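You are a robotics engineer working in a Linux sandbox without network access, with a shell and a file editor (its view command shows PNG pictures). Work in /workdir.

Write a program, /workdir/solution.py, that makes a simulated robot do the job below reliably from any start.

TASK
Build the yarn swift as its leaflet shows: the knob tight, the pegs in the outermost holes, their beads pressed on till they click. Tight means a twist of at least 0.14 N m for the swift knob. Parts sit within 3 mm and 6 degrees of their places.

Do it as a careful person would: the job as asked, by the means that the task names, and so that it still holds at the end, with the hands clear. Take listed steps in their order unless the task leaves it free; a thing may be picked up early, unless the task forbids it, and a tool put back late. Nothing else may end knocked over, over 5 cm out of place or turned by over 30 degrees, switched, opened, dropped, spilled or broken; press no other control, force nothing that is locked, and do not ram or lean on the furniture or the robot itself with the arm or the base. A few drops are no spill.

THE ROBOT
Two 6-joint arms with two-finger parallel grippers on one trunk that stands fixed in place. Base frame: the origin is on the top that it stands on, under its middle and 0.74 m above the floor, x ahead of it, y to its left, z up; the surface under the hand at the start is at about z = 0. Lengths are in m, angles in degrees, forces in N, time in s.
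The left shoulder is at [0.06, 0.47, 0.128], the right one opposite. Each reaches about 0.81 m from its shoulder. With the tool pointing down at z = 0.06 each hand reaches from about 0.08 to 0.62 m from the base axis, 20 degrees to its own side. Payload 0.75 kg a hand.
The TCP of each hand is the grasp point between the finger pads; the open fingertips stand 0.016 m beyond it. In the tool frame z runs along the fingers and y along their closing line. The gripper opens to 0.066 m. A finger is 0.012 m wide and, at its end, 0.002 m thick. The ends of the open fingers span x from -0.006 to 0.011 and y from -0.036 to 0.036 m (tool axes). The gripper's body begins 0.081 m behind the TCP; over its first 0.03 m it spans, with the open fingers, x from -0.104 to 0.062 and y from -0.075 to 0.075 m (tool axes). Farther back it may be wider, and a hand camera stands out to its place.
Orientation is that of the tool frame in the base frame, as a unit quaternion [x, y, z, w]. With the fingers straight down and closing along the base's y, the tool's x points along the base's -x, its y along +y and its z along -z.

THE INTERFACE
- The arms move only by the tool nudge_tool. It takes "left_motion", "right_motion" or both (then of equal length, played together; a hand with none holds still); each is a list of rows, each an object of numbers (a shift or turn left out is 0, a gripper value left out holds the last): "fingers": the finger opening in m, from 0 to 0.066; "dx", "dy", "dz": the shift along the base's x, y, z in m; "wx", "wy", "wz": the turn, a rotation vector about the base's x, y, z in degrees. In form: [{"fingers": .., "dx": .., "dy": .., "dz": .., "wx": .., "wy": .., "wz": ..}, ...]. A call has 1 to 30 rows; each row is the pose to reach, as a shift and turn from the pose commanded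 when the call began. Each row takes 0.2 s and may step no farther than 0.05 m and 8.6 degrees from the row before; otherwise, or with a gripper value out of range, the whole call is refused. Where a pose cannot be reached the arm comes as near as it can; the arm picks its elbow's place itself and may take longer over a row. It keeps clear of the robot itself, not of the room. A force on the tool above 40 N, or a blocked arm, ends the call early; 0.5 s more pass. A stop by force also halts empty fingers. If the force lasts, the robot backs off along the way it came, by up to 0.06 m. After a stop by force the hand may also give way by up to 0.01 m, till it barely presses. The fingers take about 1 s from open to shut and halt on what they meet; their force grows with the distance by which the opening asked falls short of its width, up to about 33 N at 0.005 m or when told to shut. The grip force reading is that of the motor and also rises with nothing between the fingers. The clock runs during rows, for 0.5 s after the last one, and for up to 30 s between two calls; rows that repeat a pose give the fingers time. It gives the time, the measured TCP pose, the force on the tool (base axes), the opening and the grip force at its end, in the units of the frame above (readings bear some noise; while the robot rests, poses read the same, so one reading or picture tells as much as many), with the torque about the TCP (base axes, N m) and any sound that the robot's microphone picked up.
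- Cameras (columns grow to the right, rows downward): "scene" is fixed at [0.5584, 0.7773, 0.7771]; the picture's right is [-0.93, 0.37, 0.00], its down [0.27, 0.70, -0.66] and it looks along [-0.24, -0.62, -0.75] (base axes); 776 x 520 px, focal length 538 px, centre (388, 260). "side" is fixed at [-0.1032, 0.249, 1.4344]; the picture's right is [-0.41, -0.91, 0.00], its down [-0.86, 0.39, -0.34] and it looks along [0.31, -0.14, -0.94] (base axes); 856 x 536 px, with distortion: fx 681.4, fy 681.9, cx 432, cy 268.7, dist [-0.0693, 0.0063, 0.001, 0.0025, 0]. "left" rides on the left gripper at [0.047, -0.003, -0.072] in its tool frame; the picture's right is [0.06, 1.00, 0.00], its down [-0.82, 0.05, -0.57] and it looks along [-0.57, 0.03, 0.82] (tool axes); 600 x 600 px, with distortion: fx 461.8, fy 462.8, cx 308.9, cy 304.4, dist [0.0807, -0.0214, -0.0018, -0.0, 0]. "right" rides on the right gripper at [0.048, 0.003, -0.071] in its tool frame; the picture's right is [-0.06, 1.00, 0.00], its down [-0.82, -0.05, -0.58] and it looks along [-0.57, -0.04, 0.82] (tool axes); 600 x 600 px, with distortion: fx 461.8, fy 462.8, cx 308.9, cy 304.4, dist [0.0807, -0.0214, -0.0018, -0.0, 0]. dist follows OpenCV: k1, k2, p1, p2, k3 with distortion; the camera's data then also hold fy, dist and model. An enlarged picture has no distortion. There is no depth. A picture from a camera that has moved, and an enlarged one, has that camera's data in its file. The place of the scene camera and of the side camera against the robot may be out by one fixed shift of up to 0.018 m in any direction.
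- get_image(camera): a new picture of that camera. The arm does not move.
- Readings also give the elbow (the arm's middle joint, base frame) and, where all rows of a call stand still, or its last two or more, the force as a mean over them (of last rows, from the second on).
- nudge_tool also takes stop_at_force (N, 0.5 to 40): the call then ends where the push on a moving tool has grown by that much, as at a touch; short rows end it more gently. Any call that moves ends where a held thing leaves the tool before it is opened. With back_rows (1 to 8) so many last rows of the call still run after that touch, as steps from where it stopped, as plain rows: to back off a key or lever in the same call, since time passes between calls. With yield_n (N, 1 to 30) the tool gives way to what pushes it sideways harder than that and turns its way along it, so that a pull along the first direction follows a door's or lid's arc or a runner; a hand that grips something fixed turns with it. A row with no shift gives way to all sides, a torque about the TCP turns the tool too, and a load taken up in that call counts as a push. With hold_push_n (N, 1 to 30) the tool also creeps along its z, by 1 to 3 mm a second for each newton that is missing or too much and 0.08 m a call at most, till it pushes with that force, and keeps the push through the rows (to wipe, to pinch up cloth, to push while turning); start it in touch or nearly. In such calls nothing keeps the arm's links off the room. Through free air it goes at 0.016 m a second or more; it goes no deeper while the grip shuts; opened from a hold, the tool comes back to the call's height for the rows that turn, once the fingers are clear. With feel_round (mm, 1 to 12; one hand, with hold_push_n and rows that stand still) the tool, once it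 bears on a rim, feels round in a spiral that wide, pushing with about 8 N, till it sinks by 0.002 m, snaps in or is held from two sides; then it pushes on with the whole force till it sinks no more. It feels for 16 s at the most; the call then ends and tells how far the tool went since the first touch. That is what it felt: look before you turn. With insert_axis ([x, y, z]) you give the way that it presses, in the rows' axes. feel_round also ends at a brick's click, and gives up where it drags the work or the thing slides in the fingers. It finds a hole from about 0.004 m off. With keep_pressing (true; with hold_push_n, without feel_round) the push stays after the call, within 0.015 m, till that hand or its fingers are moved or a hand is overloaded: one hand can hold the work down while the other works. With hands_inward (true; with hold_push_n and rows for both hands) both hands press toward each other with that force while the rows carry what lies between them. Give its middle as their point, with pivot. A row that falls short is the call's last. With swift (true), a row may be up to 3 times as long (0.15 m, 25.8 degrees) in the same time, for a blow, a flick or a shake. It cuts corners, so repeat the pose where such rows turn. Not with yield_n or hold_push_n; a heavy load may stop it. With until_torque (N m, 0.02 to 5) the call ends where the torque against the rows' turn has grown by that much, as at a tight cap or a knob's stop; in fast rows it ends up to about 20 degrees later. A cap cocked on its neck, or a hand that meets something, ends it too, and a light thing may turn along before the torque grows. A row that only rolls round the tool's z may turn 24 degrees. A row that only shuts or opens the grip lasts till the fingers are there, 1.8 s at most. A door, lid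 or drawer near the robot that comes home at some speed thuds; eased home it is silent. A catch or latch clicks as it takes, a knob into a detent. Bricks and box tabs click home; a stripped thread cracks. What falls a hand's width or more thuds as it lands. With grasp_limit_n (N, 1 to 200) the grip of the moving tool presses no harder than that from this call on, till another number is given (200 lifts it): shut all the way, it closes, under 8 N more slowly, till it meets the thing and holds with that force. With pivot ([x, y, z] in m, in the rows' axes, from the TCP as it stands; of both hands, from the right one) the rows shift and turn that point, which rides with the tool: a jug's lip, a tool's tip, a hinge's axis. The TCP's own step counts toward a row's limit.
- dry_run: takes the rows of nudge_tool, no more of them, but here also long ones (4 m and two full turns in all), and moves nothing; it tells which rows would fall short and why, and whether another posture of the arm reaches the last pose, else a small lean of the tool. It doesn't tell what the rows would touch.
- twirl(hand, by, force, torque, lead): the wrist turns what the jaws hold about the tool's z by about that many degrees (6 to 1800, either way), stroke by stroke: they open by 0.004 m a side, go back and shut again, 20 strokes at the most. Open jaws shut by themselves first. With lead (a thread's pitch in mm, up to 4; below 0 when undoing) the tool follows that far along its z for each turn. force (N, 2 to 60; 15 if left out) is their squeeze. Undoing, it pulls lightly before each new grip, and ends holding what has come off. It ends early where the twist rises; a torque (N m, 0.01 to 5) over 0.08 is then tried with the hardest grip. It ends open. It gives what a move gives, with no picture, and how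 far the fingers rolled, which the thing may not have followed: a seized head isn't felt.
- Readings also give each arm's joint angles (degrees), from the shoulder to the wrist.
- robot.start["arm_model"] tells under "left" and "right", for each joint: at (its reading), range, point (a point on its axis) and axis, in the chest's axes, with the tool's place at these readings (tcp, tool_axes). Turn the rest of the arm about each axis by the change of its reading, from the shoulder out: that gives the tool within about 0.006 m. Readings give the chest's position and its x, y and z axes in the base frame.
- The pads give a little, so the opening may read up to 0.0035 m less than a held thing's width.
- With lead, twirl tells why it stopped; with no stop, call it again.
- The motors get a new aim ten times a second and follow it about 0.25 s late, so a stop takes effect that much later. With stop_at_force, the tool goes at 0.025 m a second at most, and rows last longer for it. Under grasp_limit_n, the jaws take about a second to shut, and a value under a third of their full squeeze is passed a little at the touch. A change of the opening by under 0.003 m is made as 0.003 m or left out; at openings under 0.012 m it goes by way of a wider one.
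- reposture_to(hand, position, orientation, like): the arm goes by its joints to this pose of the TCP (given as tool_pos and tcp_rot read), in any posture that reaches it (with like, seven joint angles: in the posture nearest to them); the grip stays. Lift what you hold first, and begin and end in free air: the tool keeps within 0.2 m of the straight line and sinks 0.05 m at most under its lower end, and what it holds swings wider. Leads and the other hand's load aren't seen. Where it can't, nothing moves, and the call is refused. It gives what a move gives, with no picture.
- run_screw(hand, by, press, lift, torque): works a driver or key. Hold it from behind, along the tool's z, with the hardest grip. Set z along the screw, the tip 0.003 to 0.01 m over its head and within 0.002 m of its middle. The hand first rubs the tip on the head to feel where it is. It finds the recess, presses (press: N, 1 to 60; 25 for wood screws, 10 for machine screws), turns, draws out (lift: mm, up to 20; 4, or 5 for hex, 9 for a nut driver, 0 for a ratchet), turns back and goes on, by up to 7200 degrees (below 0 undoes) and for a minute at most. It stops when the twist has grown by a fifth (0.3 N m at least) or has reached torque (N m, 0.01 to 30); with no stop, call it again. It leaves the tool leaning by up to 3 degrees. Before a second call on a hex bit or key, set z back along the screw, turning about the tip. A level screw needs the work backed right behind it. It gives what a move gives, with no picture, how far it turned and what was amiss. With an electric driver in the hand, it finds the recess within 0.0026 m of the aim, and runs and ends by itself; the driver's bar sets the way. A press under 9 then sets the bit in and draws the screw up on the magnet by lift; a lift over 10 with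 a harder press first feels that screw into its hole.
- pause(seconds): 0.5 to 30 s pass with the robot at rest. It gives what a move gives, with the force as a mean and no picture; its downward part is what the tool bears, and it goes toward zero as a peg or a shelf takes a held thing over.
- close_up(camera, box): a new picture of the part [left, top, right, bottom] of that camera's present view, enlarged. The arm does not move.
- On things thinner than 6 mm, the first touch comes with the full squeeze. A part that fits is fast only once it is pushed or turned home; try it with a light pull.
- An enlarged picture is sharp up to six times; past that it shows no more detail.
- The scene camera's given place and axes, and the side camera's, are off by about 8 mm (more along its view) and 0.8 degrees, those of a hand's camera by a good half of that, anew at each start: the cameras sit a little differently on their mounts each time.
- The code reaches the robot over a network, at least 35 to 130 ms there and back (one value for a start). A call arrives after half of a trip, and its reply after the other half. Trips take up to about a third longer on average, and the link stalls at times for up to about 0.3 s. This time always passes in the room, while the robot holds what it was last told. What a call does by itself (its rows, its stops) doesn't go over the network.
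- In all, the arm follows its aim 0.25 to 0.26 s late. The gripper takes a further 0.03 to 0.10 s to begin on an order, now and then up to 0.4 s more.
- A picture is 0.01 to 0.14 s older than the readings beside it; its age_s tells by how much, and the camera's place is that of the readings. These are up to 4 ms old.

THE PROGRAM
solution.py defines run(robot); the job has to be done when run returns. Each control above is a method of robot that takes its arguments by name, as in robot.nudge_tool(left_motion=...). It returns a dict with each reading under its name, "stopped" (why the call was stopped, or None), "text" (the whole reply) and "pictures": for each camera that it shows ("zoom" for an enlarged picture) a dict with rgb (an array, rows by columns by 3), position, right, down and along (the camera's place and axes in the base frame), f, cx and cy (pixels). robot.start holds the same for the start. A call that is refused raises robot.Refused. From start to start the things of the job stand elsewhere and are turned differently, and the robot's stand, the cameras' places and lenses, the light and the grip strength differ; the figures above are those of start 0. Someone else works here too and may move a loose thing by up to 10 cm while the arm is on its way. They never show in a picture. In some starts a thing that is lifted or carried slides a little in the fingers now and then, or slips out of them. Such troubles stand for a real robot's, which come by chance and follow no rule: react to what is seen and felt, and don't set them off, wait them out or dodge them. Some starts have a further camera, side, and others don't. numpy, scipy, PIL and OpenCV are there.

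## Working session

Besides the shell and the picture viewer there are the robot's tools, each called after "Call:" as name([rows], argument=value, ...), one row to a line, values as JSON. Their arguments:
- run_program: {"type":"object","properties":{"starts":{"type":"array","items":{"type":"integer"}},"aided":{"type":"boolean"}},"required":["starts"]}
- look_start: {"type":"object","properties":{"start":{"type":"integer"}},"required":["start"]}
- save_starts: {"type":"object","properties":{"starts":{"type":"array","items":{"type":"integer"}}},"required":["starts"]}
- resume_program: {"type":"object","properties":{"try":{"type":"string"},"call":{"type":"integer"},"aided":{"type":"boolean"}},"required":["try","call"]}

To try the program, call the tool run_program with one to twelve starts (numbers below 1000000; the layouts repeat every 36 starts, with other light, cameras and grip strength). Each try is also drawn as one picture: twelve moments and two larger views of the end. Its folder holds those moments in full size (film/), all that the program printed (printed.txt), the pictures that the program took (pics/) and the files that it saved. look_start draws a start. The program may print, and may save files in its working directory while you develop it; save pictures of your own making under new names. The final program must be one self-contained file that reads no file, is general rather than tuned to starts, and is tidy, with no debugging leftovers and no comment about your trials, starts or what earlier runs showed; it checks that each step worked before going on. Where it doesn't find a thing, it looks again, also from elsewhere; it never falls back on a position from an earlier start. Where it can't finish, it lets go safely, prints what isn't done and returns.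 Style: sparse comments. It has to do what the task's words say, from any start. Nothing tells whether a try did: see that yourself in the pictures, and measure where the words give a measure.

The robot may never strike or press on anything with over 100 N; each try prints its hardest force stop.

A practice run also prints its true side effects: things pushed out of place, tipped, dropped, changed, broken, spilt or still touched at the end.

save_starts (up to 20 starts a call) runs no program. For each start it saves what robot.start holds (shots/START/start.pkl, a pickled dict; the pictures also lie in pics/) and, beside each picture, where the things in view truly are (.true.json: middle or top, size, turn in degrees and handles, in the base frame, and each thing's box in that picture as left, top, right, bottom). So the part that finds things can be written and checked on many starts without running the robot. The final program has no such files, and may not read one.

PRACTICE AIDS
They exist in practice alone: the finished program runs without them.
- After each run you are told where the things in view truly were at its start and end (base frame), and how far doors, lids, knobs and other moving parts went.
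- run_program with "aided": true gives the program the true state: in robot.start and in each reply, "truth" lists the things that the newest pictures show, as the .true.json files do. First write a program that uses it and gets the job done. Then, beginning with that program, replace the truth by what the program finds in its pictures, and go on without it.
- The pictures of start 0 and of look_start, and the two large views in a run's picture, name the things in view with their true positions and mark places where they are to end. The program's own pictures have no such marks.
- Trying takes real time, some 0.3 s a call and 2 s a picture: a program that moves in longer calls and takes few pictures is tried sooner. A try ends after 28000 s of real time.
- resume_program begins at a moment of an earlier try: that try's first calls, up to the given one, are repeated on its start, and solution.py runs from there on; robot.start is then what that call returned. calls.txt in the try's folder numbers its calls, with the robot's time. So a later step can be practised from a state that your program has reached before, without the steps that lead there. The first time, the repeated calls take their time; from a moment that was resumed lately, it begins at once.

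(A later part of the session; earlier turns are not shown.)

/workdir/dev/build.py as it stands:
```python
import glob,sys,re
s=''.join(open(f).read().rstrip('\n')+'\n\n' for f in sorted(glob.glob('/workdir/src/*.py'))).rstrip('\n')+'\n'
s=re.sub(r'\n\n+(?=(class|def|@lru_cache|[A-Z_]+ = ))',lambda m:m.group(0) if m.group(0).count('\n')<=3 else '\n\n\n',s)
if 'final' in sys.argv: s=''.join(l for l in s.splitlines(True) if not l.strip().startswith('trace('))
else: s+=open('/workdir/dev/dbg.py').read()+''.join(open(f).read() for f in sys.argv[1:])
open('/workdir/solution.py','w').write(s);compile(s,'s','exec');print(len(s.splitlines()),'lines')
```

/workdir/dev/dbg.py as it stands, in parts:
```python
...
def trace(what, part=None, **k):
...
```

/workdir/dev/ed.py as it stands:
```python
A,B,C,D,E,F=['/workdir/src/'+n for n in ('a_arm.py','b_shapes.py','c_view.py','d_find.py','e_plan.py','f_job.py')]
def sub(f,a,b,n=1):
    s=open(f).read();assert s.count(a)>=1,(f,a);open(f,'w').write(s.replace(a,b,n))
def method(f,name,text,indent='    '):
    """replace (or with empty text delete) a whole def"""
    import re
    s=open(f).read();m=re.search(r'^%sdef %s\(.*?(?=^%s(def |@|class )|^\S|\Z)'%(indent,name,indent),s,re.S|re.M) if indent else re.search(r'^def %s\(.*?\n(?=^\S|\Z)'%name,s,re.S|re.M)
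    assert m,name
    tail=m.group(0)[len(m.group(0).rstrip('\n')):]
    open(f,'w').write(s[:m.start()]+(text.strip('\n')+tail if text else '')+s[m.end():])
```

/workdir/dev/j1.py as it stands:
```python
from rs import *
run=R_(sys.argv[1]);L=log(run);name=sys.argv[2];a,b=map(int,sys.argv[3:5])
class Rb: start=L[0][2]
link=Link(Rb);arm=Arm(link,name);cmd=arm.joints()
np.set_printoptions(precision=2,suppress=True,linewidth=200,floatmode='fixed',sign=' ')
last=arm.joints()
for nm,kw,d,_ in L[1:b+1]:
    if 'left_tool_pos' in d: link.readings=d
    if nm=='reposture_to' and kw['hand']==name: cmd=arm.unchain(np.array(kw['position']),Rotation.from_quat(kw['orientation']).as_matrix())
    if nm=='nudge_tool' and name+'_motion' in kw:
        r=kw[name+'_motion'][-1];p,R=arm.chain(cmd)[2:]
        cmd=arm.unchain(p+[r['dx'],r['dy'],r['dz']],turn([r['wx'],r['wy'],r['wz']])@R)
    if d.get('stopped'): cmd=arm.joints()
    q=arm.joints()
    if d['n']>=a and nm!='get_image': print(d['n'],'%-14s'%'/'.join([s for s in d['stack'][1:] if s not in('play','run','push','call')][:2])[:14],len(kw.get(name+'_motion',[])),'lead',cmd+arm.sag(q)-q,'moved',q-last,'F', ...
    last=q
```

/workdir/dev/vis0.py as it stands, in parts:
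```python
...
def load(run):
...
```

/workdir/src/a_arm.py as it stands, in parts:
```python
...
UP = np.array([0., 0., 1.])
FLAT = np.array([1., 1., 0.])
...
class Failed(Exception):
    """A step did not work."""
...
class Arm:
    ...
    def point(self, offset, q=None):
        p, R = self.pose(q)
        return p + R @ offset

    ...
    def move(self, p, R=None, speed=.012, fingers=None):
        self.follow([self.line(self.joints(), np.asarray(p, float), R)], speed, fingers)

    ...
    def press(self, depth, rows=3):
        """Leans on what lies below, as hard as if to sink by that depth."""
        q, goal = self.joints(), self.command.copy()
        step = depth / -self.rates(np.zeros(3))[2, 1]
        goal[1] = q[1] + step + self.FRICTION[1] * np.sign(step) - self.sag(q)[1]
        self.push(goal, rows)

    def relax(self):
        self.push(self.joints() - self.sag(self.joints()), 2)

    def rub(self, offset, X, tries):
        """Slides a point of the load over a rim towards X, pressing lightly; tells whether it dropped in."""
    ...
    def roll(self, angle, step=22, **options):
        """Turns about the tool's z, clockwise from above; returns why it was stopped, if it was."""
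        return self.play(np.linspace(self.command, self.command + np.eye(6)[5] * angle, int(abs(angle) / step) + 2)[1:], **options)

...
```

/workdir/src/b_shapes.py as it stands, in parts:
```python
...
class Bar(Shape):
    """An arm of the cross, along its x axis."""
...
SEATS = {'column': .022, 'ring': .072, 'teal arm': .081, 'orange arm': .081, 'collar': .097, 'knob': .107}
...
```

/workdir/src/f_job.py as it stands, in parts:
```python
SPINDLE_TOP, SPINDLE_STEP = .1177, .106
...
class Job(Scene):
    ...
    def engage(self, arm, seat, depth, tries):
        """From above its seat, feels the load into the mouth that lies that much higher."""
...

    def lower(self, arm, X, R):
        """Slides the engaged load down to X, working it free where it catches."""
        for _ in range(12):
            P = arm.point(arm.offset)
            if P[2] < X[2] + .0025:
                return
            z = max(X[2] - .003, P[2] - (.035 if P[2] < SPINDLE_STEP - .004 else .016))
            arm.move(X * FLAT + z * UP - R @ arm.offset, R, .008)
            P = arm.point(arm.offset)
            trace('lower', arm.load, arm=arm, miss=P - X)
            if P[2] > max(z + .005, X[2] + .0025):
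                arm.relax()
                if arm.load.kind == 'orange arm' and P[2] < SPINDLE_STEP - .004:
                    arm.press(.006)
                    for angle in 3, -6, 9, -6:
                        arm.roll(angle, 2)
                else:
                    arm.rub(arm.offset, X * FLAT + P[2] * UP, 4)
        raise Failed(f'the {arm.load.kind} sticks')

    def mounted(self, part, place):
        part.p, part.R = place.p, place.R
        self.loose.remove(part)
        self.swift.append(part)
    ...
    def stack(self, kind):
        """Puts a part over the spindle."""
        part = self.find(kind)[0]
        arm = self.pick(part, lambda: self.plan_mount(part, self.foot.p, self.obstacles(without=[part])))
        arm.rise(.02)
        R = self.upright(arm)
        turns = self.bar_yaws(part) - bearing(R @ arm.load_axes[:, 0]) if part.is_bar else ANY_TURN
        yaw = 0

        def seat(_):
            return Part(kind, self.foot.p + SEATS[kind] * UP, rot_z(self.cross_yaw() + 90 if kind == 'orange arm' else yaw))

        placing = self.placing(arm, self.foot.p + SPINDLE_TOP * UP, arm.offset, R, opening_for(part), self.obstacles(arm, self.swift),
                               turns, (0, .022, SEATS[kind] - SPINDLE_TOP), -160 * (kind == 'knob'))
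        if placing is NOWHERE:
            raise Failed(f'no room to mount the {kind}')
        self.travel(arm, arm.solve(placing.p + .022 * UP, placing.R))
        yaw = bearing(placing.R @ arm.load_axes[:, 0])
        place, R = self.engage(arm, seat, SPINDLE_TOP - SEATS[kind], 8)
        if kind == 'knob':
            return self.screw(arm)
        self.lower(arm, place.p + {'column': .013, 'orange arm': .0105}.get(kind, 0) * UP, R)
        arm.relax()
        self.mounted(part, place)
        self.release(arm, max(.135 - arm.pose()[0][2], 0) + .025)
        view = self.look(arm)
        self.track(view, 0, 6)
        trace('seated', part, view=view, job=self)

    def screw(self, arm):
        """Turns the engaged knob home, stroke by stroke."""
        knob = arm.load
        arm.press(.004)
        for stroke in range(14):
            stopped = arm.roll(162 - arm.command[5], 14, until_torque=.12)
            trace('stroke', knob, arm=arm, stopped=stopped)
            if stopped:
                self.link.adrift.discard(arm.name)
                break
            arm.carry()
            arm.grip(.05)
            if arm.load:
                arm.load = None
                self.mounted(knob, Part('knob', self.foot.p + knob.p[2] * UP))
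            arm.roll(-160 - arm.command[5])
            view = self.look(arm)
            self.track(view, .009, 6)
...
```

Call:
run_program(starts=[1,3,23], aided=true)

```text
start 1: the program ran to its end; ended at 485 s after 325 calls; force stops 0; side effects: swift arm low is still touched; swift peg0 is still touched; picture: runs/028_start1/film.png
truly, at the start (base frame, m): swift foot middle [0.252, 0.006, 0.059], turned 89.0 degrees; turned column middle [0.406, -0.078, 0.025], turned -20.0 degrees; bearing ring middle [0.288, -0.284, 0.005], turned 8.0 degrees; brass collar middle [0.253, -0.229, 0.005], turned 179.0 degrees; teal swift arm middle [0.296, 0.134, 0.008], turned 180.0 degrees; orange swift arm middle [0.153, 0.296, 0.008], turned -20.0 degrees; swift peg middle [0.412, -0.211, 0.054], turned -90.0 degrees; swift peg middle [0.412, -0.261, 0.054], turned -90.0 degrees; swift peg middle [0.412, -0.311, 0.054], turned -90.0 degrees; swift peg middle [0.412, -0.361, 0.054], turned -90.0 degrees; swift knob middle [0.257, -0.133, 0.01], turned -53.0 degrees; peg bead middle [0.267, -0.345, 0.012], turned -6.0 degrees; peg bead middle [0.58, -0.272, 0.012], turned -42.0 degrees; peg bead middle [0.148, -0.345, 0.012], turned 131.0 degrees; peg bead middle [0.314, -0.221, 0.012], turned -97.0 degrees; black two-by-two sloped brick middle [0.348, 0.491, 0.012], turned 89.0 degrees
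truly, at the end (base frame, m): swift foot middle [0.259, 0.002, 0.059], turned 85.0 degrees; turned column middle [0.259, 0.002, 0.047], turned 5.0 degrees; bearing ring middle [0.259, 0.002, 0.077], turned -34.0 degrees; brass collar middle [0.259, 0.002, 0.102], turned 170.0 degrees; teal swift arm middle [0.259, 0.003, 0.089], turned 90.0 degrees; orange swift arm middle [0.259, 0.002, 0.089], turned 180.0 degrees; swift peg middle [0.26, -0.152, 0.167], turned -156.0 degrees; swift peg middle [0.409, -0.26, 0.054], turned -89.0 degrees; swift peg middle [0.41, -0.31, 0.054], turned -88.0 degrees; swift peg middle [0.412, -0.36, 0.054], turned -88.0 degrees; swift knob middle [0.259, 0.002, 0.117], turned 125.0 degrees; peg bead middle [0.267, -0.345, 0.012], turned -6.0 degrees; peg bead middle [0.58, -0.272, 0.012], turned -42.0 degrees; peg bead middle [0.148, -0.345, 0.012], turned 131.0 degrees; peg bead middle [0.314, -0.221, 0.012], turned -97.0 degrees; peg holder middle [0.409, -0.285, 0.01], turned -89.0 degrees
File "solution.py", line 1709, in run | File "solution.py", line 1640, in run | File "solution.py", line 1634, in build | File "solution.py", line 1586, in set_peg | File "solution.py", line 1413, in engage | raise Failed(f'the {arm.load.kind} would not go on') | <run_path>.Failed: the peg would not go on
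cpu 31 s, 325 calls, 7 mounted

start 3: the program ran to its end; ended at 707 s after 458 calls; force stops 0; side effects: swift arm up is still touched; swift peg0 is still touched; picture: runs/028_start3/film.png
truly, at the start (base frame, m): swift foot middle [0.406, 0.052, 0.059], turned -163.0 degrees; turned column middle [0.263, -0.01, 0.025], turned -38.0 degrees; bearing ring middle [0.48, -0.274, 0.005], turned 49.0 degrees; brass collar middle [0.388, -0.086, 0.005], turned 141.0 degrees; teal swift arm middle [0.368, 0.174, 0.008], turned -3.0 degrees; orange swift arm middle [0.271, 0.347, 0.008], turned 1.0 degrees; swift peg middle [0.41, -0.175, 0.054], turned -90.0 degrees; swift peg middle [0.41, -0.225, 0.054], turned -90.0 degrees; swift peg middle [0.41, -0.275, 0.054], turned -90.0 degrees; swift peg middle [0.41, -0.325, 0.054], turned -90.0 degrees; swift knob middle [0.318, -0.482, 0.01], turned 179.0 degrees; peg bead middle [0.29, -0.317, 0.012], turned -125.0 degrees; peg bead middle [0.391, -0.387, 0.012], turned -29.0 degrees; peg bead middle [0.296, -0.088, 0.012], turned -75.0 degrees; peg bead middle [0.276, -0.221, 0.012], turned 133.0 degrees; white two-by-two brick middle [0.416, 0.455, 0.012], turned 87.0 degrees
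truly, at the end (base frame, m): swift foot middle [0.264, -0.004, 0.059], turned -122.0 degrees; turned column middle [0.264, -0.005, 0.047], turned -48.0 degrees; bearing ring middle [0.264, -0.004, 0.077], turned -68.0 degrees; brass collar middle [0.264, -0.005, 0.102], turned -148.0 degrees; teal swift arm middle [0.264, -0.004, 0.089], turned 0.0 degrees; orange swift arm middle [0.264, -0.005, 0.089], turned -90.0 degrees; swift peg middle [0.261, -0.161, 0.135], turned -117.0 degrees; swift peg middle [0.409, -0.224, 0.054], turned -90.0 degrees; swift peg middle [0.409, -0.274, 0.054], turned -89.0 degrees; swift peg middle [0.41, -0.324, 0.054], turned -89.0 degrees; swift knob middle [0.264, -0.004, 0.117], turned 36.0 degrees; peg bead middle [0.29, -0.317, 0.012], turned -125.0 degrees; peg bead middle [0.391, -0.387, 0.012], turned -29.0 degrees; peg bead middle [0.082, -0.14, 0.012], turned -76.0 degrees; peg bead middle [0.276, -0.221, 0.012], turned 133.0 degrees; peg holder middle [0.409, -0.249, 0.01], turned -89.0 degrees
File "solution.py", line 1709, in run | File "solution.py", line 1640, in run | File "solution.py", line 1634, in build | File "solution.py", line 1587, in set_peg | File "solution.py", line 1433, in lower | raise Failed(f'the {arm.load.kind} sticks') | <run_path>.Failed: the peg sticks
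cpu 38 s, 458 calls, 7 mounted

start 23: the program ran to its end; ended at 338 s after 242 calls; force stops 0; side effects: swift arm up is still touched; picture: runs/028_start23/film.png
truly, at the start (base frame, m): swift foot middle [0.268, 0.061, 0.059], turned -102.0 degrees; turned column middle [0.23, 0.205, 0.025], turned 147.0 degrees; bearing ring middle [0.425, 0.156, 0.005], turned -141.0 degrees; brass collar middle [0.188, -0.265, 0.005], turned 76.0 degrees; teal swift arm middle [0.442, 0.275, 0.008], turned 0.0 degrees; orange swift arm middle [0.449, 0.396, 0.008], turned -173.0 degrees; swift peg middle [0.38, -0.108, 0.054], turned -88.0 degrees; swift peg middle [0.382, -0.158, 0.054], turned -88.0 degrees; swift peg middle [0.384, -0.208, 0.054], turned -88.0 degrees; swift peg middle [0.386, -0.258, 0.054], turned -88.0 degrees; swift knob middle [0.298, -0.371, 0.01], turned 25.0 degrees; peg bead middle [0.273, -0.28, 0.012], turned -29.0 degrees; peg bead middle [0.375, -0.029, 0.012], turned -80.0 degrees; peg bead middle [0.153, 0.023, 0.012], turned -128.0 degrees; peg bead middle [0.538, -0.285, 0.012], turned 52.0 degrees; peg holder middle [0.383, -0.183, 0.01], turned -88.0 degrees
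truly, at the end (base frame, m): swift foot middle [0.247, 0.006, 0.059], turned -119.0 degrees; turned column middle [0.248, 0.006, 0.047], turned 117.0 degrees; bearing ring middle [0.248, 0.005, 0.077], turned -172.0 degrees; brass collar middle [0.188, -0.265, 0.005], turned 76.0 degrees; teal swift arm middle [0.248, 0.006, 0.089], turned 20.0 degrees; orange swift arm middle [0.248, 0.005, 0.107], turned 109.0 degrees; swift peg middle [0.38, -0.108, 0.054], turned -88.0 degrees; swift peg middle [0.382, -0.158, 0.054], turned -88.0 degrees; swift peg middle [0.384, -0.208, 0.054], turned -88.0 degrees; swift peg middle [0.386, -0.258, 0.054], turned -88.0 degrees; swift knob middle [0.298, -0.371, 0.01], turned 25.0 degrees; peg bead middle [0.273, -0.28, 0.012], turned -29.0 degrees; peg bead middle [0.123, -0.181, 0.012], turned -71.0 degrees; peg bead middle [0.043, 0.117, 0.012], turned -113.0 degrees; peg bead middle [0.538, -0.285, 0.012], turned 52.0 degrees; peg holder middle [0.383, -0.183, 0.01], turned -88.0 degrees
File "solution.py", line 1709, in run | File "solution.py", line 1640, in run | File "solution.py", line 1632, in build | File "solution.py", line 1475, in stack | File "solution.py", line 1433, in lower | raise Failed(f'the {arm.load.kind} sticks') | <run_path>.Failed: the orange arm sticks
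cpu 27 s, 242 calls, 4 mounted
```

```bash
cd /workdir && sed -n '/confirm peg/,$p' runs/028_start1/trace.txt | cut -c1-170 | grep -v '^ ' | head -40; echo;  sed -n '/confirm peg/,$p' runs/028_start3/trace.txt | cut -c1-170 | grep -v '^ ' | head -30; echo; sed -n '/confirm orange/,$p' runs/028_start23/trace.txt | cut -c1-170 | grep -v '^ ' | head -14; grep -h "stroke" runs/028_start[13]/trace.txt | cut -c1-130
```

```text
244 385s confirm peg [411.2,-209.3,9.0] err[-0.8,1.7,-0.5] tilt0/0.0 score=0.56
249 390s over peg [411.2,-209.3,9.0] r g37.4 F[-8.9,-5.2,0.6] cost11.3 pitch0 miss=[-1.1,2.7,11.2]
251 392s load peg [409.2,-208.3,9.5] err[-4.1,3.0,0.0] tilt8/1.3 r g12.2 F[-8.5,-6.7,1.1] off[2.7,-0.9,41.3] met=0.37
256 400s track foot [259.0,3.6,0.0] err[-0.0,1.6,0.0] tilt0/0.0 yaw-39.7 tilt0.4 (140,0) met=0.77
258 403s track foot [258.6,4.9,0.0] err[-0.4,2.9,0.0] tilt0/0.0 yaw-39.8 tilt0.6 (140,0) met=0.84
264 410s track foot [259.1,4.7,0.0] err[0.1,2.7,0.0] tilt0/0.0 yaw-90.1 tilt0.2 (90,0) met=0.67
266 414s load peg [259.6,-143.3,131.6] err[-0.6,5.5,1.0] tilt8/1.6 r g12.2 F[-0.1,0.0,3.3] off[4.5,-0.8,40.2] met=0.38
266 414s track foot [258.9,4.6,0.0] err[-0.1,2.6,0.0] tilt0/0.0 yaw-90.1 tilt1.0 (90,0) met=0.97
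271 419s aim peg [259.6,-143.3,131.6] r g12.2 F[-4.3,-5.7,-2.4] miss=[-0.5,1.4,13.1] X=[259.0,-145.6,97.0]
274 424s missed peg [259.6,-143.3,131.6] r g12.2 F[-2.6,-3.3,0.2] miss=[0.7,-0.2,3.1]
276 426s load peg [259.3,-147.6,128.7] err[-1.5,4.8,4.2] tilt8/1.2 r g12.2 F[1.3,0.7,-5.8] off[5.2,-0.7,36.9] met=0.38
276 426s track foot [259.1,4.5,0.0] err[0.1,2.5,0.0] tilt0/0.0 yaw-90.1 tilt1.2 (90,0) met=0.94
281 431s aim peg [259.3,-147.6,128.7] r g12.2 F[-6.7,-6.4,-2.2] miss=[-0.3,0.5,13.6] X=[259.1,-145.7,97.0]
284 436s missed peg [259.3,-147.6,128.7] r g12.2 F[-3.3,-4.6,2.3] miss=[0.6,0.3,3.5]
286 438s load peg [260.6,-145.9,129.2] err[-2.3,5.1,4.7] tilt8/1.7 r g12.2 F[4.5,4.9,-0.7] off[5.1,-1.2,37.0] met=0.34
286 438s track foot [258.9,4.4,0.0] err[-0.1,2.4,0.0] tilt0/0.0 yaw-90.1 tilt1.2 (90,0) met=0.97
291 443s aim peg [260.6,-145.9,129.2] r g12.2 F[-6.3,-6.2,-2.9] miss=[0.9,1.4,13.1] X=[258.9,-145.8,96.8]
294 448s missed peg [260.6,-145.9,129.2] r g12.2 F[-3.2,-2.8,1.9] miss=[-0.2,0.3,3.7]
296 449s load peg [260.3,-144.0,129.8] err[-1.1,4.6,4.3] tilt8/1.9 r g12.2 F[5.9,6.9,1.0] off[5.2,-1.0,37.4] met=0.38
296 449s track foot [258.9,4.5,0.0] err[-0.1,2.5,0.0] tilt0/0.0 yaw-90.1 tilt0.9 (90,0) met=0.93
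301 455s aim peg [260.3,-144.0,129.8] r g12.2 F[-5.7,-6.5,-2.6] miss=[-1.3,1.9,13.1] X=[258.9,-145.7,96.9]
304 460s missed peg [260.3,-144.0,129.8] r g12.2 F[-4.0,-2.9,0.2] miss=[0.9,1.4,3.4]
306 461s load peg [260.9,-143.4,128.6] err[-1.2,5.3,4.1] tilt8/2.3 r g12.2 F[6.4,4.9,-0.2] off[4.8,-0.7,37.0] met=0.35
306 461s track foot [259.2,4.7,0.0] err[0.2,2.7,0.0] tilt0/0.0 yaw-90.1 tilt1.1 (90,0) met=0.92
311 467s aim peg [260.9,-143.4,128.6] r g12.2 F[-6.1,-6.9,-2.7] miss=[-0.6,1.8,14.2] X=[259.0,-145.7,97.1]
314 472s missed peg [260.9,-143.4,128.6] r g12.2 F[-5.3,-6.6,-0.5] miss=[0.2,-0.4,2.7]
316 473s load peg [257.8,-145.2,126.7] err[-1.9,5.2,4.1] tilt7/1.3 r g12.2 F[1.2,0.7,-5.5] off[5.3,-0.6,36.6] met=0.47
316 473s track foot [259.0,4.6,0.0] err[-0.0,2.6,0.0] tilt0/0.0 yaw-90.1 tilt1.2 (90,0) met=0.96
321 479s aim peg [257.8,-145.2,126.7] r g12.2 F[-5.8,-6.1,-2.1] miss=[-1.0,0.5,13.5] X=[258.8,-145.6,96.9]
324 484s missed peg [257.8,-145.2,126.7] r g12.2 F[-4.7,-7.4,1.5] miss=[-0.4,-0.3,3.4]
Traceback (most recent call last):
<run_path>.Failed: the peg would not go on


308 498s confirm peg [407.9,-176.7,9.0] err[-2.1,-1.7,-0.5] tilt0/0.0 score=0.65
313 504s over peg [407.9,-176.7,9.0] r g36.9 F[-10.8,-6.9,-0.8] cost11.3 pitch0 miss=[-1.2,0.3,9.8]
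315 505s load peg [407.9,-176.1,9.4] err[-5.1,0.7,-0.1] tilt7/0.2 r g12.5 F[-6.9,-4.3,1.1] off[1.3,-1.7,38.9] met=0.40
320 515s track foot [260.7,-5.5,0.0] err[-3.3,-1.5,0.0] tilt0/0.0 yaw153.3 tilt0.4 (-27,0) met=0.83
322 518s track foot [261.0,-5.6,0.0] err[-3.0,-1.6,0.0] tilt0/0.0 yaw153.2 tilt0.4 (-27,0) met=0.85
328 525s track foot [260.8,-5.8,0.0] err[-3.2,-1.8,0.0] tilt0/0.0 yaw179.0 tilt0.2 (-1,0) met=0.68
330 528s load peg [256.7,-154.6,130.0] err[-4.7,0.8,-0.5] tilt8/1.1 r g12.5 F[1.5,2.4,3.5] off[1.7,-2.4,39.1] met=0.39
330 528s track foot [261.7,-5.8,0.0] err[-2.3,-1.8,0.0] tilt0/0.0 yaw178.6 tilt0.6 (-1,0) met=0.82
335 535s aim peg [256.7,-154.6,130.0] r g12.5 F[-7.3,-8.5,-2.7] miss=[-0.5,0.2,12.4] X=[258.4,-156.4,97.7]
338 540s missed peg [256.7,-154.6,130.0] r g12.5 F[-5.7,-6.1,0.0] miss=[-7.7,-2.5,-1.6]
340 541s load peg [259.0,-155.1,129.4] err[-4.8,1.6,-1.1] tilt9/1.6 r g12.5 F[7.7,7.6,1.9] off[1.7,-2.2,39.3] met=0.39
340 541s track foot [261.7,-5.5,0.0] err[-2.3,-1.5,0.0] tilt0/0.0 yaw178.8 tilt0.3 (-1,0) met=0.83
345 547s aim peg [259.0,-155.1,129.4] r g12.5 F[-7.3,-6.9,-2.7] miss=[-1.7,-0.3,12.8] X=[258.6,-156.0,96.8]
348 552s missed peg [259.0,-155.1,129.4] r g12.5 F[-8.8,-6.7,1.2] miss=[-8.5,-1.4,-1.3]
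350 554s load peg [260.5,-154.4,130.6] err[-5.4,1.3,-0.9] tilt9/1.5 r g12.5 F[8.5,7.9,2.3] off[2.1,-1.9,39.0] met=0.37
350 554s track foot [261.6,-5.4,0.0] err[-2.4,-1.4,0.0] tilt0/0.0 yaw179.2 tilt0.1 (-1,0) met=0.85
355 560s aim peg [260.5,-154.4,130.6] r g12.5 F[-7.5,-7.0,-2.3] miss=[-0.1,-0.2,14.3] X=[259.7,-156.3,95.9]
358 565s missed peg [260.5,-154.4,130.6] r g12.5 F[-2.4,-1.7,6.3] miss=[-9.6,-2.3,-1.0]
360 567s load peg [261.0,-154.4,129.2] err[-4.9,2.0,-0.3] tilt9/1.7 r g12.5 F[7.3,8.6,1.9] off[2.5,-1.7,38.9] met=0.34
360 567s track foot [261.4,-5.6,0.0] err[-2.6,-1.6,0.0] tilt0/0.0 yaw179.4 tilt0.5 (0,0) met=0.83
365 573s aim peg [261.0,-154.4,129.2] r g12.5 F[-7.6,-7.7,-2.8] miss=[-0.7,-0.2,12.2] X=[260.4,-156.3,94.8]
368 578s missed peg [261.0,-154.4,129.2] r g12.5 F[1.0,0.1,4.9] miss=[-7.6,-1.8,-0.9]
370 580s load peg [262.7,-154.8,127.3] err[-4.9,1.4,-0.2] tilt9/2.3 r g12.5 F[7.5,8.8,1.9] off[1.7,-2.0,38.4] met=0.37
370 580s track foot [261.3,-5.3,0.0] err[-2.7,-1.3,0.0] tilt0/0.0 yaw178.9 tilt0.7 (0,0) met=0.85
375 586s aim peg [262.7,-154.8,127.3] r g12.5 F[-7.3,-7.5,-2.8] miss=[-0.6,-0.0,12.6] X=[258.0,-156.3,94.4]
378 591s missed peg [262.7,-154.8,127.3] r g12.5 F[-3.8,-6.6,3.4] miss=[-6.1,-3.4,-0.3]
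380 593s load peg [260.1,-154.6,126.9] err[-5.0,1.9,0.4] tilt9/2.2 r g12.5 F[8.3,8.1,1.7] off[1.7,-1.3,38.6] met=0.32
380 593s track foot [261.4,-5.2,0.0] err[-2.6,-1.2,0.0] tilt0/0.0 yaw179.0 tilt0.7 (0,0) met=0.78
385 599s aim peg [260.1,-154.6,126.9] r g12.5 F[-7.8,-7.6,-2.6] miss=[0.1,0.1,14.1] X=[258.2,-156.0,94.5]
386 600s in peg [260.1,-154.6,126.9] r g12.5 F[-6.4,-7.3,-0.4] miss=[0.6,-0.8,-2.6]

154 230s confirm orange arm [446.5,397.9,0.0] err[-2.5,1.9,0.0] tilt0/0.0 score=0.95
156 233s over orange arm [446.5,397.9,0.0] l g49.6 F[-2.7,0.3,3.1] cost0.3 pitch0 miss=[0.7,-0.3,-0.0]
158 234s load orange arm [446.7,397.3,-0.0] err[-2.4,1.4,-0.0] tilt0/0.6 l g27.6 F[-4.3,0.9,1.4] off[2.0,-0.2,21.4] met=0.90
161 240s load orange arm [244.3,7.7,141.8] err[-2.8,2.7,-0.2] tilt1/0.3 l g27.6 F[1.0,-2.4,3.1] off[1.8,-0.9,21.4] met=0.91
161 240s track foot [244.6,8.5,0.0] err[-2.4,2.5,0.0] tilt0/0.0 yaw19.9 tilt0.3 (20,0) met=0.85
163 243s aim orange arm [244.3,7.7,141.8] l g27.6 F[-2.1,6.7,-0.2] miss=[-0.3,-0.1,3.3] X=[244.6,8.5,117.7]
164 245s in orange arm [244.3,7.7,141.8] l g27.6 F[-0.9,1.7,1.2] miss=[-0.1,0.6,-4.9]
165 246s lower orange arm [244.3,7.7,141.8] l g27.6 F[5.4,-12.4,5.1] miss=[0.3,-0.1,7.4]
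166 247s lower orange arm [244.3,7.7,141.8] l g27.6 F[1.5,-3.1,17.4] miss=[0.6,-0.5,7.2]
173 255s lower orange arm [244.3,7.7,141.8] l g27.6 F[0.2,-4.6,15.5] miss=[0.4,-0.6,7.2]
180 264s lower orange arm [244.3,7.7,141.8] l g27.6 F[2.1,-4.5,17.2] miss=[0.4,-0.7,7.0]
187 272s lower orange arm [244.3,7.7,141.8] l g27.6 F[-4.1,9.6,9.9] miss=[0.3,-0.7,7.0]
194 280s lower orange arm [244.3,7.7,141.8] l g27.6 F[2.6,-5.5,16.6] miss=[0.4,-0.8,7.0]
201 289s lower orange arm [244.3,7.7,141.8] l g27.6 F[-0.3,2.0,14.5] miss=[0.6,-0.8,7.1]
185 265s stroke knob [250.5,9.7,135.9] r g31.3 F[1.8,-1.5,5.3] T0.16 q6 161.3 [252.4,9.4,131.6] stopped=None
195 284s stroke knob [251.5,8.8,113.1] r g31.3 F[3.4,6.7,0.0] T0.12 q6 161.5 [252.2,7.8,127.6] stopped=None
202 302s stroke knob [251.8,9.1,113.1] r g31.6 F[0.7,1.6,4.9] T0.14 q6 161.4 [252.1,9.6,131.4] stopped=None
209 318s stroke knob [252.3,9.7,112.4] r g31.6 F[-1.2,-5.8,-0.6] T0.16 q6 161.3 [255.9,8.0,130.8] stopped=None
219 338s stroke knob [256.0,6.8,111.2] r g32.0 F[2.9,7.8,0.2] T0.14 q6 161.6 [257.8,5.3,127.5] stopped=None
229 357s stroke knob [257.5,4.9,110.5] r g32.3 F[2.4,5.6,-0.7] T0.19 q6 161.3 [258.1,3.9,126.5] stopped=None
235 371s stroke knob [258.3,4.6,109.2] r g32.0 F[-2.2,-3.3,-1.2] T-0.28 q6 96.5 [256.4,4.8,127.2] stopped=stopped in row 19 (right
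243 380s stroke knob [257.3,-4.8,140.8] r g31.5 F[4.9,9.5,7.9] T0.11 q6 161.2 [259.3,-5.6,130.9] stopped=None
253 400s stroke knob [257.2,-5.0,113.9] r g31.5 F[3.5,6.1,0.6] T0.14 q6 161.5 [258.7,-5.7,130.7] stopped=None
263 417s stroke knob [257.2,-4.6,113.5] r g31.7 F[1.5,0.8,0.8] T0.16 q6 161.2 [258.5,-5.0,129.8] stopped=None
273 436s stroke knob [258.0,-4.2,112.5] r g31.9 F[5.9,11.7,4.7] T0.17 q6 161.5 [258.8,-4.9,129.1] stopped=None
282 452s stroke knob [257.5,-4.5,111.5] r g32.5 F[-0.2,-2.3,1.3] T0.09 q6 161.4 [258.8,-4.6,129.7] stopped=None
292 469s stroke knob [258.3,-3.3,111.3] r g32.5 F[-3.7,-11.2,-0.7] T0.08 q6 161.4 [260.8,-3.1,129.0] stopped=None
299 483s stroke knob [259.6,-4.0,109.9] r g32.7 F[-1.2,-0.9,-0.9] T-0.35 q6 91.4 [259.4,-4.9,128.2] stopped=stopped in row 19 (rig
```

```bash
cd /workdir/dev && python3 j1.py 028:1 right 243 252 | cut -c1-170; python3 j1.py 028:1 right 265 275| cut -c1-170; python3 rs.py 028:1 251 266 028:23 161 raw s600
```

```text
243 follow/drive   22 lead [ 0.50  0.50  2.82 -1.63 -3.19  1.69] moved [ -31.62  -13.45   38.24    1.88  -22.62 -128.50] F [1.1, 0.5, 3.5]
245 follow/move    6 lead [ 1.05  0.58  2.84 -2.14 -3.39  3.28] moved [ 0.00  3.13  3.44  0.12 -6.48 -0.93] F [1.3, 0.0, 3.2]
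246 nudge/settle   2 lead [ 0.53  0.84  1.55 -1.58 -2.69  1.96] moved [-0.53  1.55 -1.55  1.06  2.24 -1.96] F [-8.1, -5.1, -0.5]
247 nudge/settle   2 lead [ 0.39  0.86  1.49 -1.28 -2.52  1.42] moved [-0.39  1.02 -1.49  0.79  1.83 -1.42] F [-8.9, -5.6, 0.5]
248 nudge/settle   2 lead [ 0.15  0.75  1.67 -1.14 -2.82  1.17] moved [-0.15  1.07 -1.67  0.63  2.19 -1.17] F [-8.0, -5.6, 0.7]
249 nudge/settle   2 lead [ 0.29  0.64  1.81 -1.41 -2.87  1.24] moved [-0.29  1.18 -1.81  0.56  2.14 -1.24] F [-8.9, -5.2, 0.6]
250 grip/pick      1 lead [ 0.28  0.54  2.11 -1.17 -3.29  1.22] moved [ 0.02  0.11 -0.30 -0.24  0.42  0.02] F [-8.5, -6.7, 1.1]
252 follow/move    4 lead [ 0.55 -1.02  2.13 -1.09 -3.12  1.52] moved [-0.30 -1.30 -4.73  0.81  7.19 -0.85] F [-0.1, 0.3, -6.4]
265 follow/drive   13 lead [ 0.99  1.63  1.24 -0.72 -0.73  1.41] moved [ 43.70  29.95  -1.18   7.41 -33.34  55.32] F [-0.1, 0.0, 3.3]
267 follow/move    5 lead [ 0.68  1.60  1.17 -0.93 -0.92  1.46] moved [ 0.48  0.39  2.87 -0.71 -3.55 -0.48] F [1.4, 0.4, 4.8]
268 nudge/settle   2 lead [ 0.17  1.62  0.12 -0.80 -0.32  1.01] moved [-0.17  0.69 -0.12  0.49  0.67 -1.01] F [-5.9, -6.3, -2.5]
269 nudge/settle   2 lead [ 0.23  1.46  0.52 -1.00 -0.87  1.38] moved [-0.23  0.34 -0.52  0.52  0.45 -1.38] F [-5.3, -5.2, -1.6]
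270 nudge/settle   2 lead [ 0.06  1.44  0.50 -0.61 -0.67  0.71] moved [-0.06  0.45 -0.50  0.00  0.67 -0.71] F [-5.2, -6.3, -2.6]
271 nudge/settle   2 lead [ 0.07  1.52  0.31 -0.59 -0.44  0.65] moved [-0.07  0.31 -0.31  0.05  0.19 -0.65] F [-4.3, -5.7, -2.4]
272 rub/engage     5 lead [ 0.34  1.46  0.48 -0.73 -0.69  1.32] moved [-0.27  1.61 -0.17 -0.02  0.33 -0.67] F [-5.0, -6.2, -2.4]
273 rub/engage     5 lead [ 0.35  1.52  0.51 -0.66 -0.66  1.33] moved [-0.01  0.07 -0.03  0.00 -0.04 -0.01] F [-5.0, -4.7, -1.7]
274 rub/engage     5 lead [ 0.35  1.52  0.55 -0.58 -0.66  1.33] moved [-0.00  0.02 -0.05 -0.00  0.03 -0.00] F [-2.6, -3.3, 0.2]
275 follow/move    4 lead [ 1.00  0.15  0.73 -0.93 -0.83  1.78] moved [ 0.49 -3.90 -0.06 -1.17  0.55  4.49] F [1.3, 0.7, -5.8]
```

View /workdir/runs/028_start1/film.png

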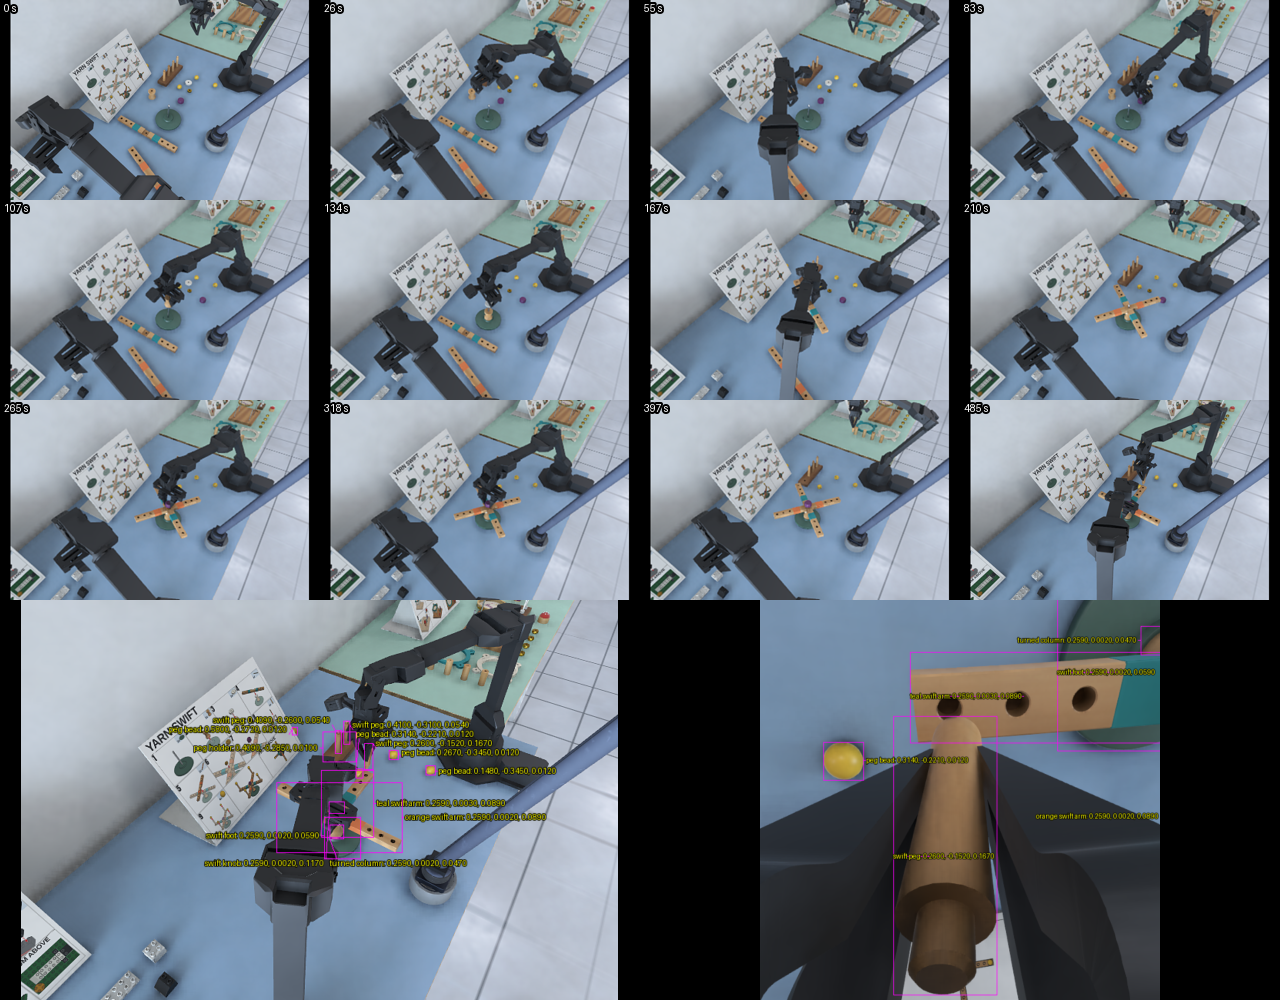

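```bash
cd /workdir && python3 - <<'EOF'
import sys;sys.path.insert(0,'dev')
from ed import *
sub(F,"                self.link.adrift.discard(arm.name)\n","")
method(F,'lower','''
    def lower(self, arm, X, R):
        """Slides the engaged load down to X, working it free where it catches."""
        caught = 0
        while arm.point(arm.offset)[2] > X[2] + .0025:
            P = arm.point(arm.offset)
            z = max(X[2] - .003, P[2] - (.035 if P[2] < SPINDLE_STEP - .004 else .016))
            arm.move(X * FLAT + z * UP - R @ arm.offset, R, .008)
            P = arm.point(arm.offset)
            trace('lower', arm.load, arm=arm, miss=P - X)
            if P[2] < max(z + .005, X[2] + .0025):
                continue
            caught += 1
            if caught > 6:
                raise Failed(f'the {arm.load.kind} sticks')
            arm.relax()
            if arm.load.kind == 'orange arm' and caught % 2 == 0:
                arm.press(.006)
                for angle in 3, -6, 9, -6:
                    arm.roll(angle, 2)
            else:
                arm.rub(arm.offset, X * FLAT + P[2] * UP, 4)
''')
sub(F,"place, R = self.engage(arm, seat, SPINDLE_TOP - SEATS[kind], 8)","place, R = self.engage(arm, seat, SPINDLE_TOP - SEATS[kind] - Bar.height / 2 * (kind == 'orange arm'), 8)")
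EOF
python3 dev/build.py
```

```text
1716 lines
```

Call:
run_program(starts=[1,3,23], aided=true)

```text
start 1: the program ran to its end; ended at 490 s after 328 calls; force stops 0; side effects: swift arm low is still touched; swift peg0 is still touched; picture: runs/029_start1/film.png
truly, at the start (base frame, m): swift foot middle [0.252, 0.006, 0.059], turned 89.0 degrees; turned column middle [0.406, -0.078, 0.025], turned -20.0 degrees; bearing ring middle [0.288, -0.284, 0.005], turned 8.0 degrees; brass collar middle [0.253, -0.229, 0.005], turned 179.0 degrees; teal swift arm middle [0.296, 0.134, 0.008], turned 180.0 degrees; orange swift arm middle [0.153, 0.296, 0.008], turned -20.0 degrees; swift peg middle [0.412, -0.211, 0.054], turned -90.0 degrees; swift peg middle [0.412, -0.261, 0.054], turned -90.0 degrees; swift peg middle [0.412, -0.311, 0.054], turned -90.0 degrees; swift peg middle [0.412, -0.361, 0.054], turned -90.0 degrees; swift knob middle [0.257, -0.133, 0.01], turned -53.0 degrees; peg bead middle [0.267, -0.345, 0.012], turned -6.0 degrees; peg bead middle [0.58, -0.272, 0.012], turned -42.0 degrees; peg bead middle [0.148, -0.345, 0.012], turned 131.0 degrees; peg bead middle [0.314, -0.221, 0.012], turned -97.0 degrees; black two-by-two sloped brick middle [0.348, 0.491, 0.012], turned 89.0 degrees
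truly, at the end (base frame, m): swift foot middle [0.262, 0.004, 0.059], turned 89.0 degrees; turned column middle [0.261, 0.004, 0.047], turned 10.0 degrees; bearing ring middle [0.262, 0.004, 0.077], turned -23.0 degrees; brass collar middle [0.262, 0.003, 0.102], turned 170.0 degrees; teal swift arm middle [0.262, 0.003, 0.09], turned 90.0 degrees; orange swift arm middle [0.262, 0.004, 0.09], turned 180.0 degrees; swift peg middle [0.257, -0.155, 0.154], turned -96.0 degrees; swift peg middle [0.411, -0.261, 0.054], turned -90.0 degrees; swift peg middle [0.411, -0.311, 0.054], turned -89.0 degrees; swift peg middle [0.412, -0.361, 0.054], turned -89.0 degrees; swift knob middle [0.262, 0.004, 0.117], turned 131.0 degrees; peg bead middle [0.267, -0.345, 0.012], turned -6.0 degrees; peg bead middle [0.58, -0.272, 0.012], turned -42.0 degrees; peg bead middle [0.148, -0.345, 0.012], turned 131.0 degrees; peg bead middle [0.314, -0.221, 0.012], turned -97.0 degrees; peg holder middle [0.411, -0.286, 0.01], turned -89.0 degrees
File "solution.py", line 1710, in run | File "solution.py", line 1641, in run | File "solution.py", line 1635, in build | File "solution.py", line 1587, in set_peg | File "solution.py", line 1413, in engage | raise Failed(f'the {arm.load.kind} would not go on') | <run_path>.Failed: the peg would not go on
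cpu 31 s, 328 calls, 7 mounted

start 3: the program ran to its end; ended at 742 s after 464 calls; force stops 1, the hardest at 40 N; side effects: swift arm low is still touched; swift bead3 is still touched; swift peg1 does not stay where it was left; picture: runs/029_start3/film.png
truly, at the start (base frame, m): swift foot middle [0.406, 0.052, 0.059], turned -163.0 degrees; turned column middle [0.263, -0.01, 0.025], turned -38.0 degrees; bearing ring middle [0.48, -0.274, 0.005], turned 49.0 degrees; brass collar middle [0.388, -0.086, 0.005], turned 141.0 degrees; teal swift arm middle [0.368, 0.174, 0.008], turned -3.0 degrees; orange swift arm middle [0.271, 0.347, 0.008], turned 1.0 degrees; swift peg middle [0.41, -0.175, 0.054], turned -90.0 degrees; swift peg middle [0.41, -0.225, 0.054], turned -90.0 degrees; swift peg middle [0.41, -0.275, 0.054], turned -90.0 degrees; swift peg middle [0.41, -0.325, 0.054], turned -90.0 degrees; swift knob middle [0.318, -0.482, 0.01], turned 179.0 degrees; peg bead middle [0.29, -0.317, 0.012], turned -125.0 degrees; peg bead middle [0.391, -0.387, 0.012], turned -29.0 degrees; peg bead middle [0.296, -0.088, 0.012], turned -75.0 degrees; peg bead middle [0.276, -0.221, 0.012], turned 133.0 degrees; white two-by-two brick middle [0.416, 0.455, 0.012], turned 87.0 degrees
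truly, at the end (base frame, m): swift foot middle [0.261, -0.009, 0.06], turned -130.0 degrees; turned column middle [0.261, -0.009, 0.048], turned -58.0 degrees; bearing ring middle [0.261, -0.009, 0.078], turned -127.0 degrees; brass collar middle [0.261, -0.01, 0.103], turned -52.0 degrees; teal swift arm middle [0.262, -0.01, 0.091], turned 90.0 degrees; orange swift arm middle [0.261, -0.009, 0.091], turned 0.0 degrees; swift peg middle [0.412, -0.013, 0.131], turned -14.0 degrees; swift peg middle [0.262, 0.135, 0.148], turned 77.0 degrees; swift peg middle [0.112, -0.013, 0.133], turned 74.0 degrees; swift peg middle [0.366, -0.189, 0.008], turned 41.0 degrees; swift knob middle [0.261, -0.01, 0.118], turned 25.0 degrees; peg bead middle [0.29, -0.317, 0.012], turned -125.0 degrees; peg bead middle [0.391, -0.387, 0.012], turned -29.0 degrees; peg bead middle [0.083, -0.137, 0.012], turned -76.0 degrees; peg bead middle [0.265, -0.154, 0.099], turned 144.0 degrees; peg holder middle [0.407, -0.25, 0.01], turned -90.0 degrees
File "solution.py", line 1710, in run | File "solution.py", line 1641, in run | File "solution.py", line 1635, in build | File "solution.py", line 1613, in set_bead | File "solution.py", line 304, in press | File "solution.py", line 227, in push | File "solution.py", line 224, in run | raise Failed(f'the {self.name} arm was stopped: {stopped}') |  after the stop); the commanded pose is now the measured one
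cpu 45 s, 464 calls, 11 mounted

start 23: the program ran to its end; ended at 222 s after 143 calls; force stops 0; side effects: swift foot is still touched; swift column is still touched; picture: runs/029_start23/film.png
truly, at the start (base frame, m): swift foot middle [0.268, 0.061, 0.059], turned -102.0 degrees; turned column middle [0.23, 0.205, 0.025], turned 147.0 degrees; bearing ring middle [0.425, 0.156, 0.005], turned -141.0 degrees; brass collar middle [0.188, -0.265, 0.005], turned 76.0 degrees; teal swift arm middle [0.442, 0.275, 0.008], turned 0.0 degrees; orange swift arm middle [0.449, 0.396, 0.008], turned -173.0 degrees; swift peg middle [0.38, -0.108, 0.054], turned -88.0 degrees; swift peg middle [0.382, -0.158, 0.054], turned -88.0 degrees; swift peg middle [0.384, -0.208, 0.054], turned -88.0 degrees; swift peg middle [0.386, -0.258, 0.054], turned -88.0 degrees; swift knob middle [0.298, -0.371, 0.01], turned 25.0 degrees; peg bead middle [0.273, -0.28, 0.012], turned -29.0 degrees; peg bead middle [0.375, -0.029, 0.012], turned -80.0 degrees; peg bead middle [0.153, 0.023, 0.012], turned -128.0 degrees; peg bead middle [0.538, -0.285, 0.012], turned 52.0 degrees; peg holder middle [0.383, -0.183, 0.01], turned -88.0 degrees
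truly, at the end (base frame, m): swift foot middle [0.248, 0.007, 0.059], turned -117.0 degrees; turned column middle [0.247, 0.027, 0.124], turned 54.0 degrees; bearing ring middle [0.425, 0.156, 0.005], turned -141.0 degrees; brass collar middle [0.188, -0.265, 0.005], turned 76.0 degrees; teal swift arm middle [0.442, 0.275, 0.008], turned 0.0 degrees; orange swift arm middle [0.449, 0.396, 0.008], turned -173.0 degrees; swift peg middle [0.38, -0.108, 0.054], turned -88.0 degrees; swift peg middle [0.382, -0.158, 0.054], turned -88.0 degrees; swift peg middle [0.384, -0.208, 0.054], turned -88.0 degrees; swift peg middle [0.386, -0.258, 0.054], turned -88.0 degrees; swift knob middle [0.298, -0.371, 0.01], turned 25.0 degrees; peg bead middle [0.273, -0.28, 0.012], turned -29.0 degrees; peg bead middle [0.122, -0.181, 0.012], turned -68.0 degrees; peg bead middle [0.042, 0.118, 0.012], turned -113.0 degrees; peg bead middle [0.538, -0.285, 0.012], turned 52.0 degrees; peg holder middle [0.383, -0.183, 0.01], turned -88.0 degrees
File "solution.py", line 1710, in run | File "solution.py", line 1641, in run | File "solution.py", line 1633, in build | File "solution.py", line 1477, in stack | File "solution.py", line 1428, in lower | raise Failed(f'the {arm.load.kind} sticks') | <run_path>.Failed: the column sticks
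cpu 24 s, 143 calls, 1 mounted
```

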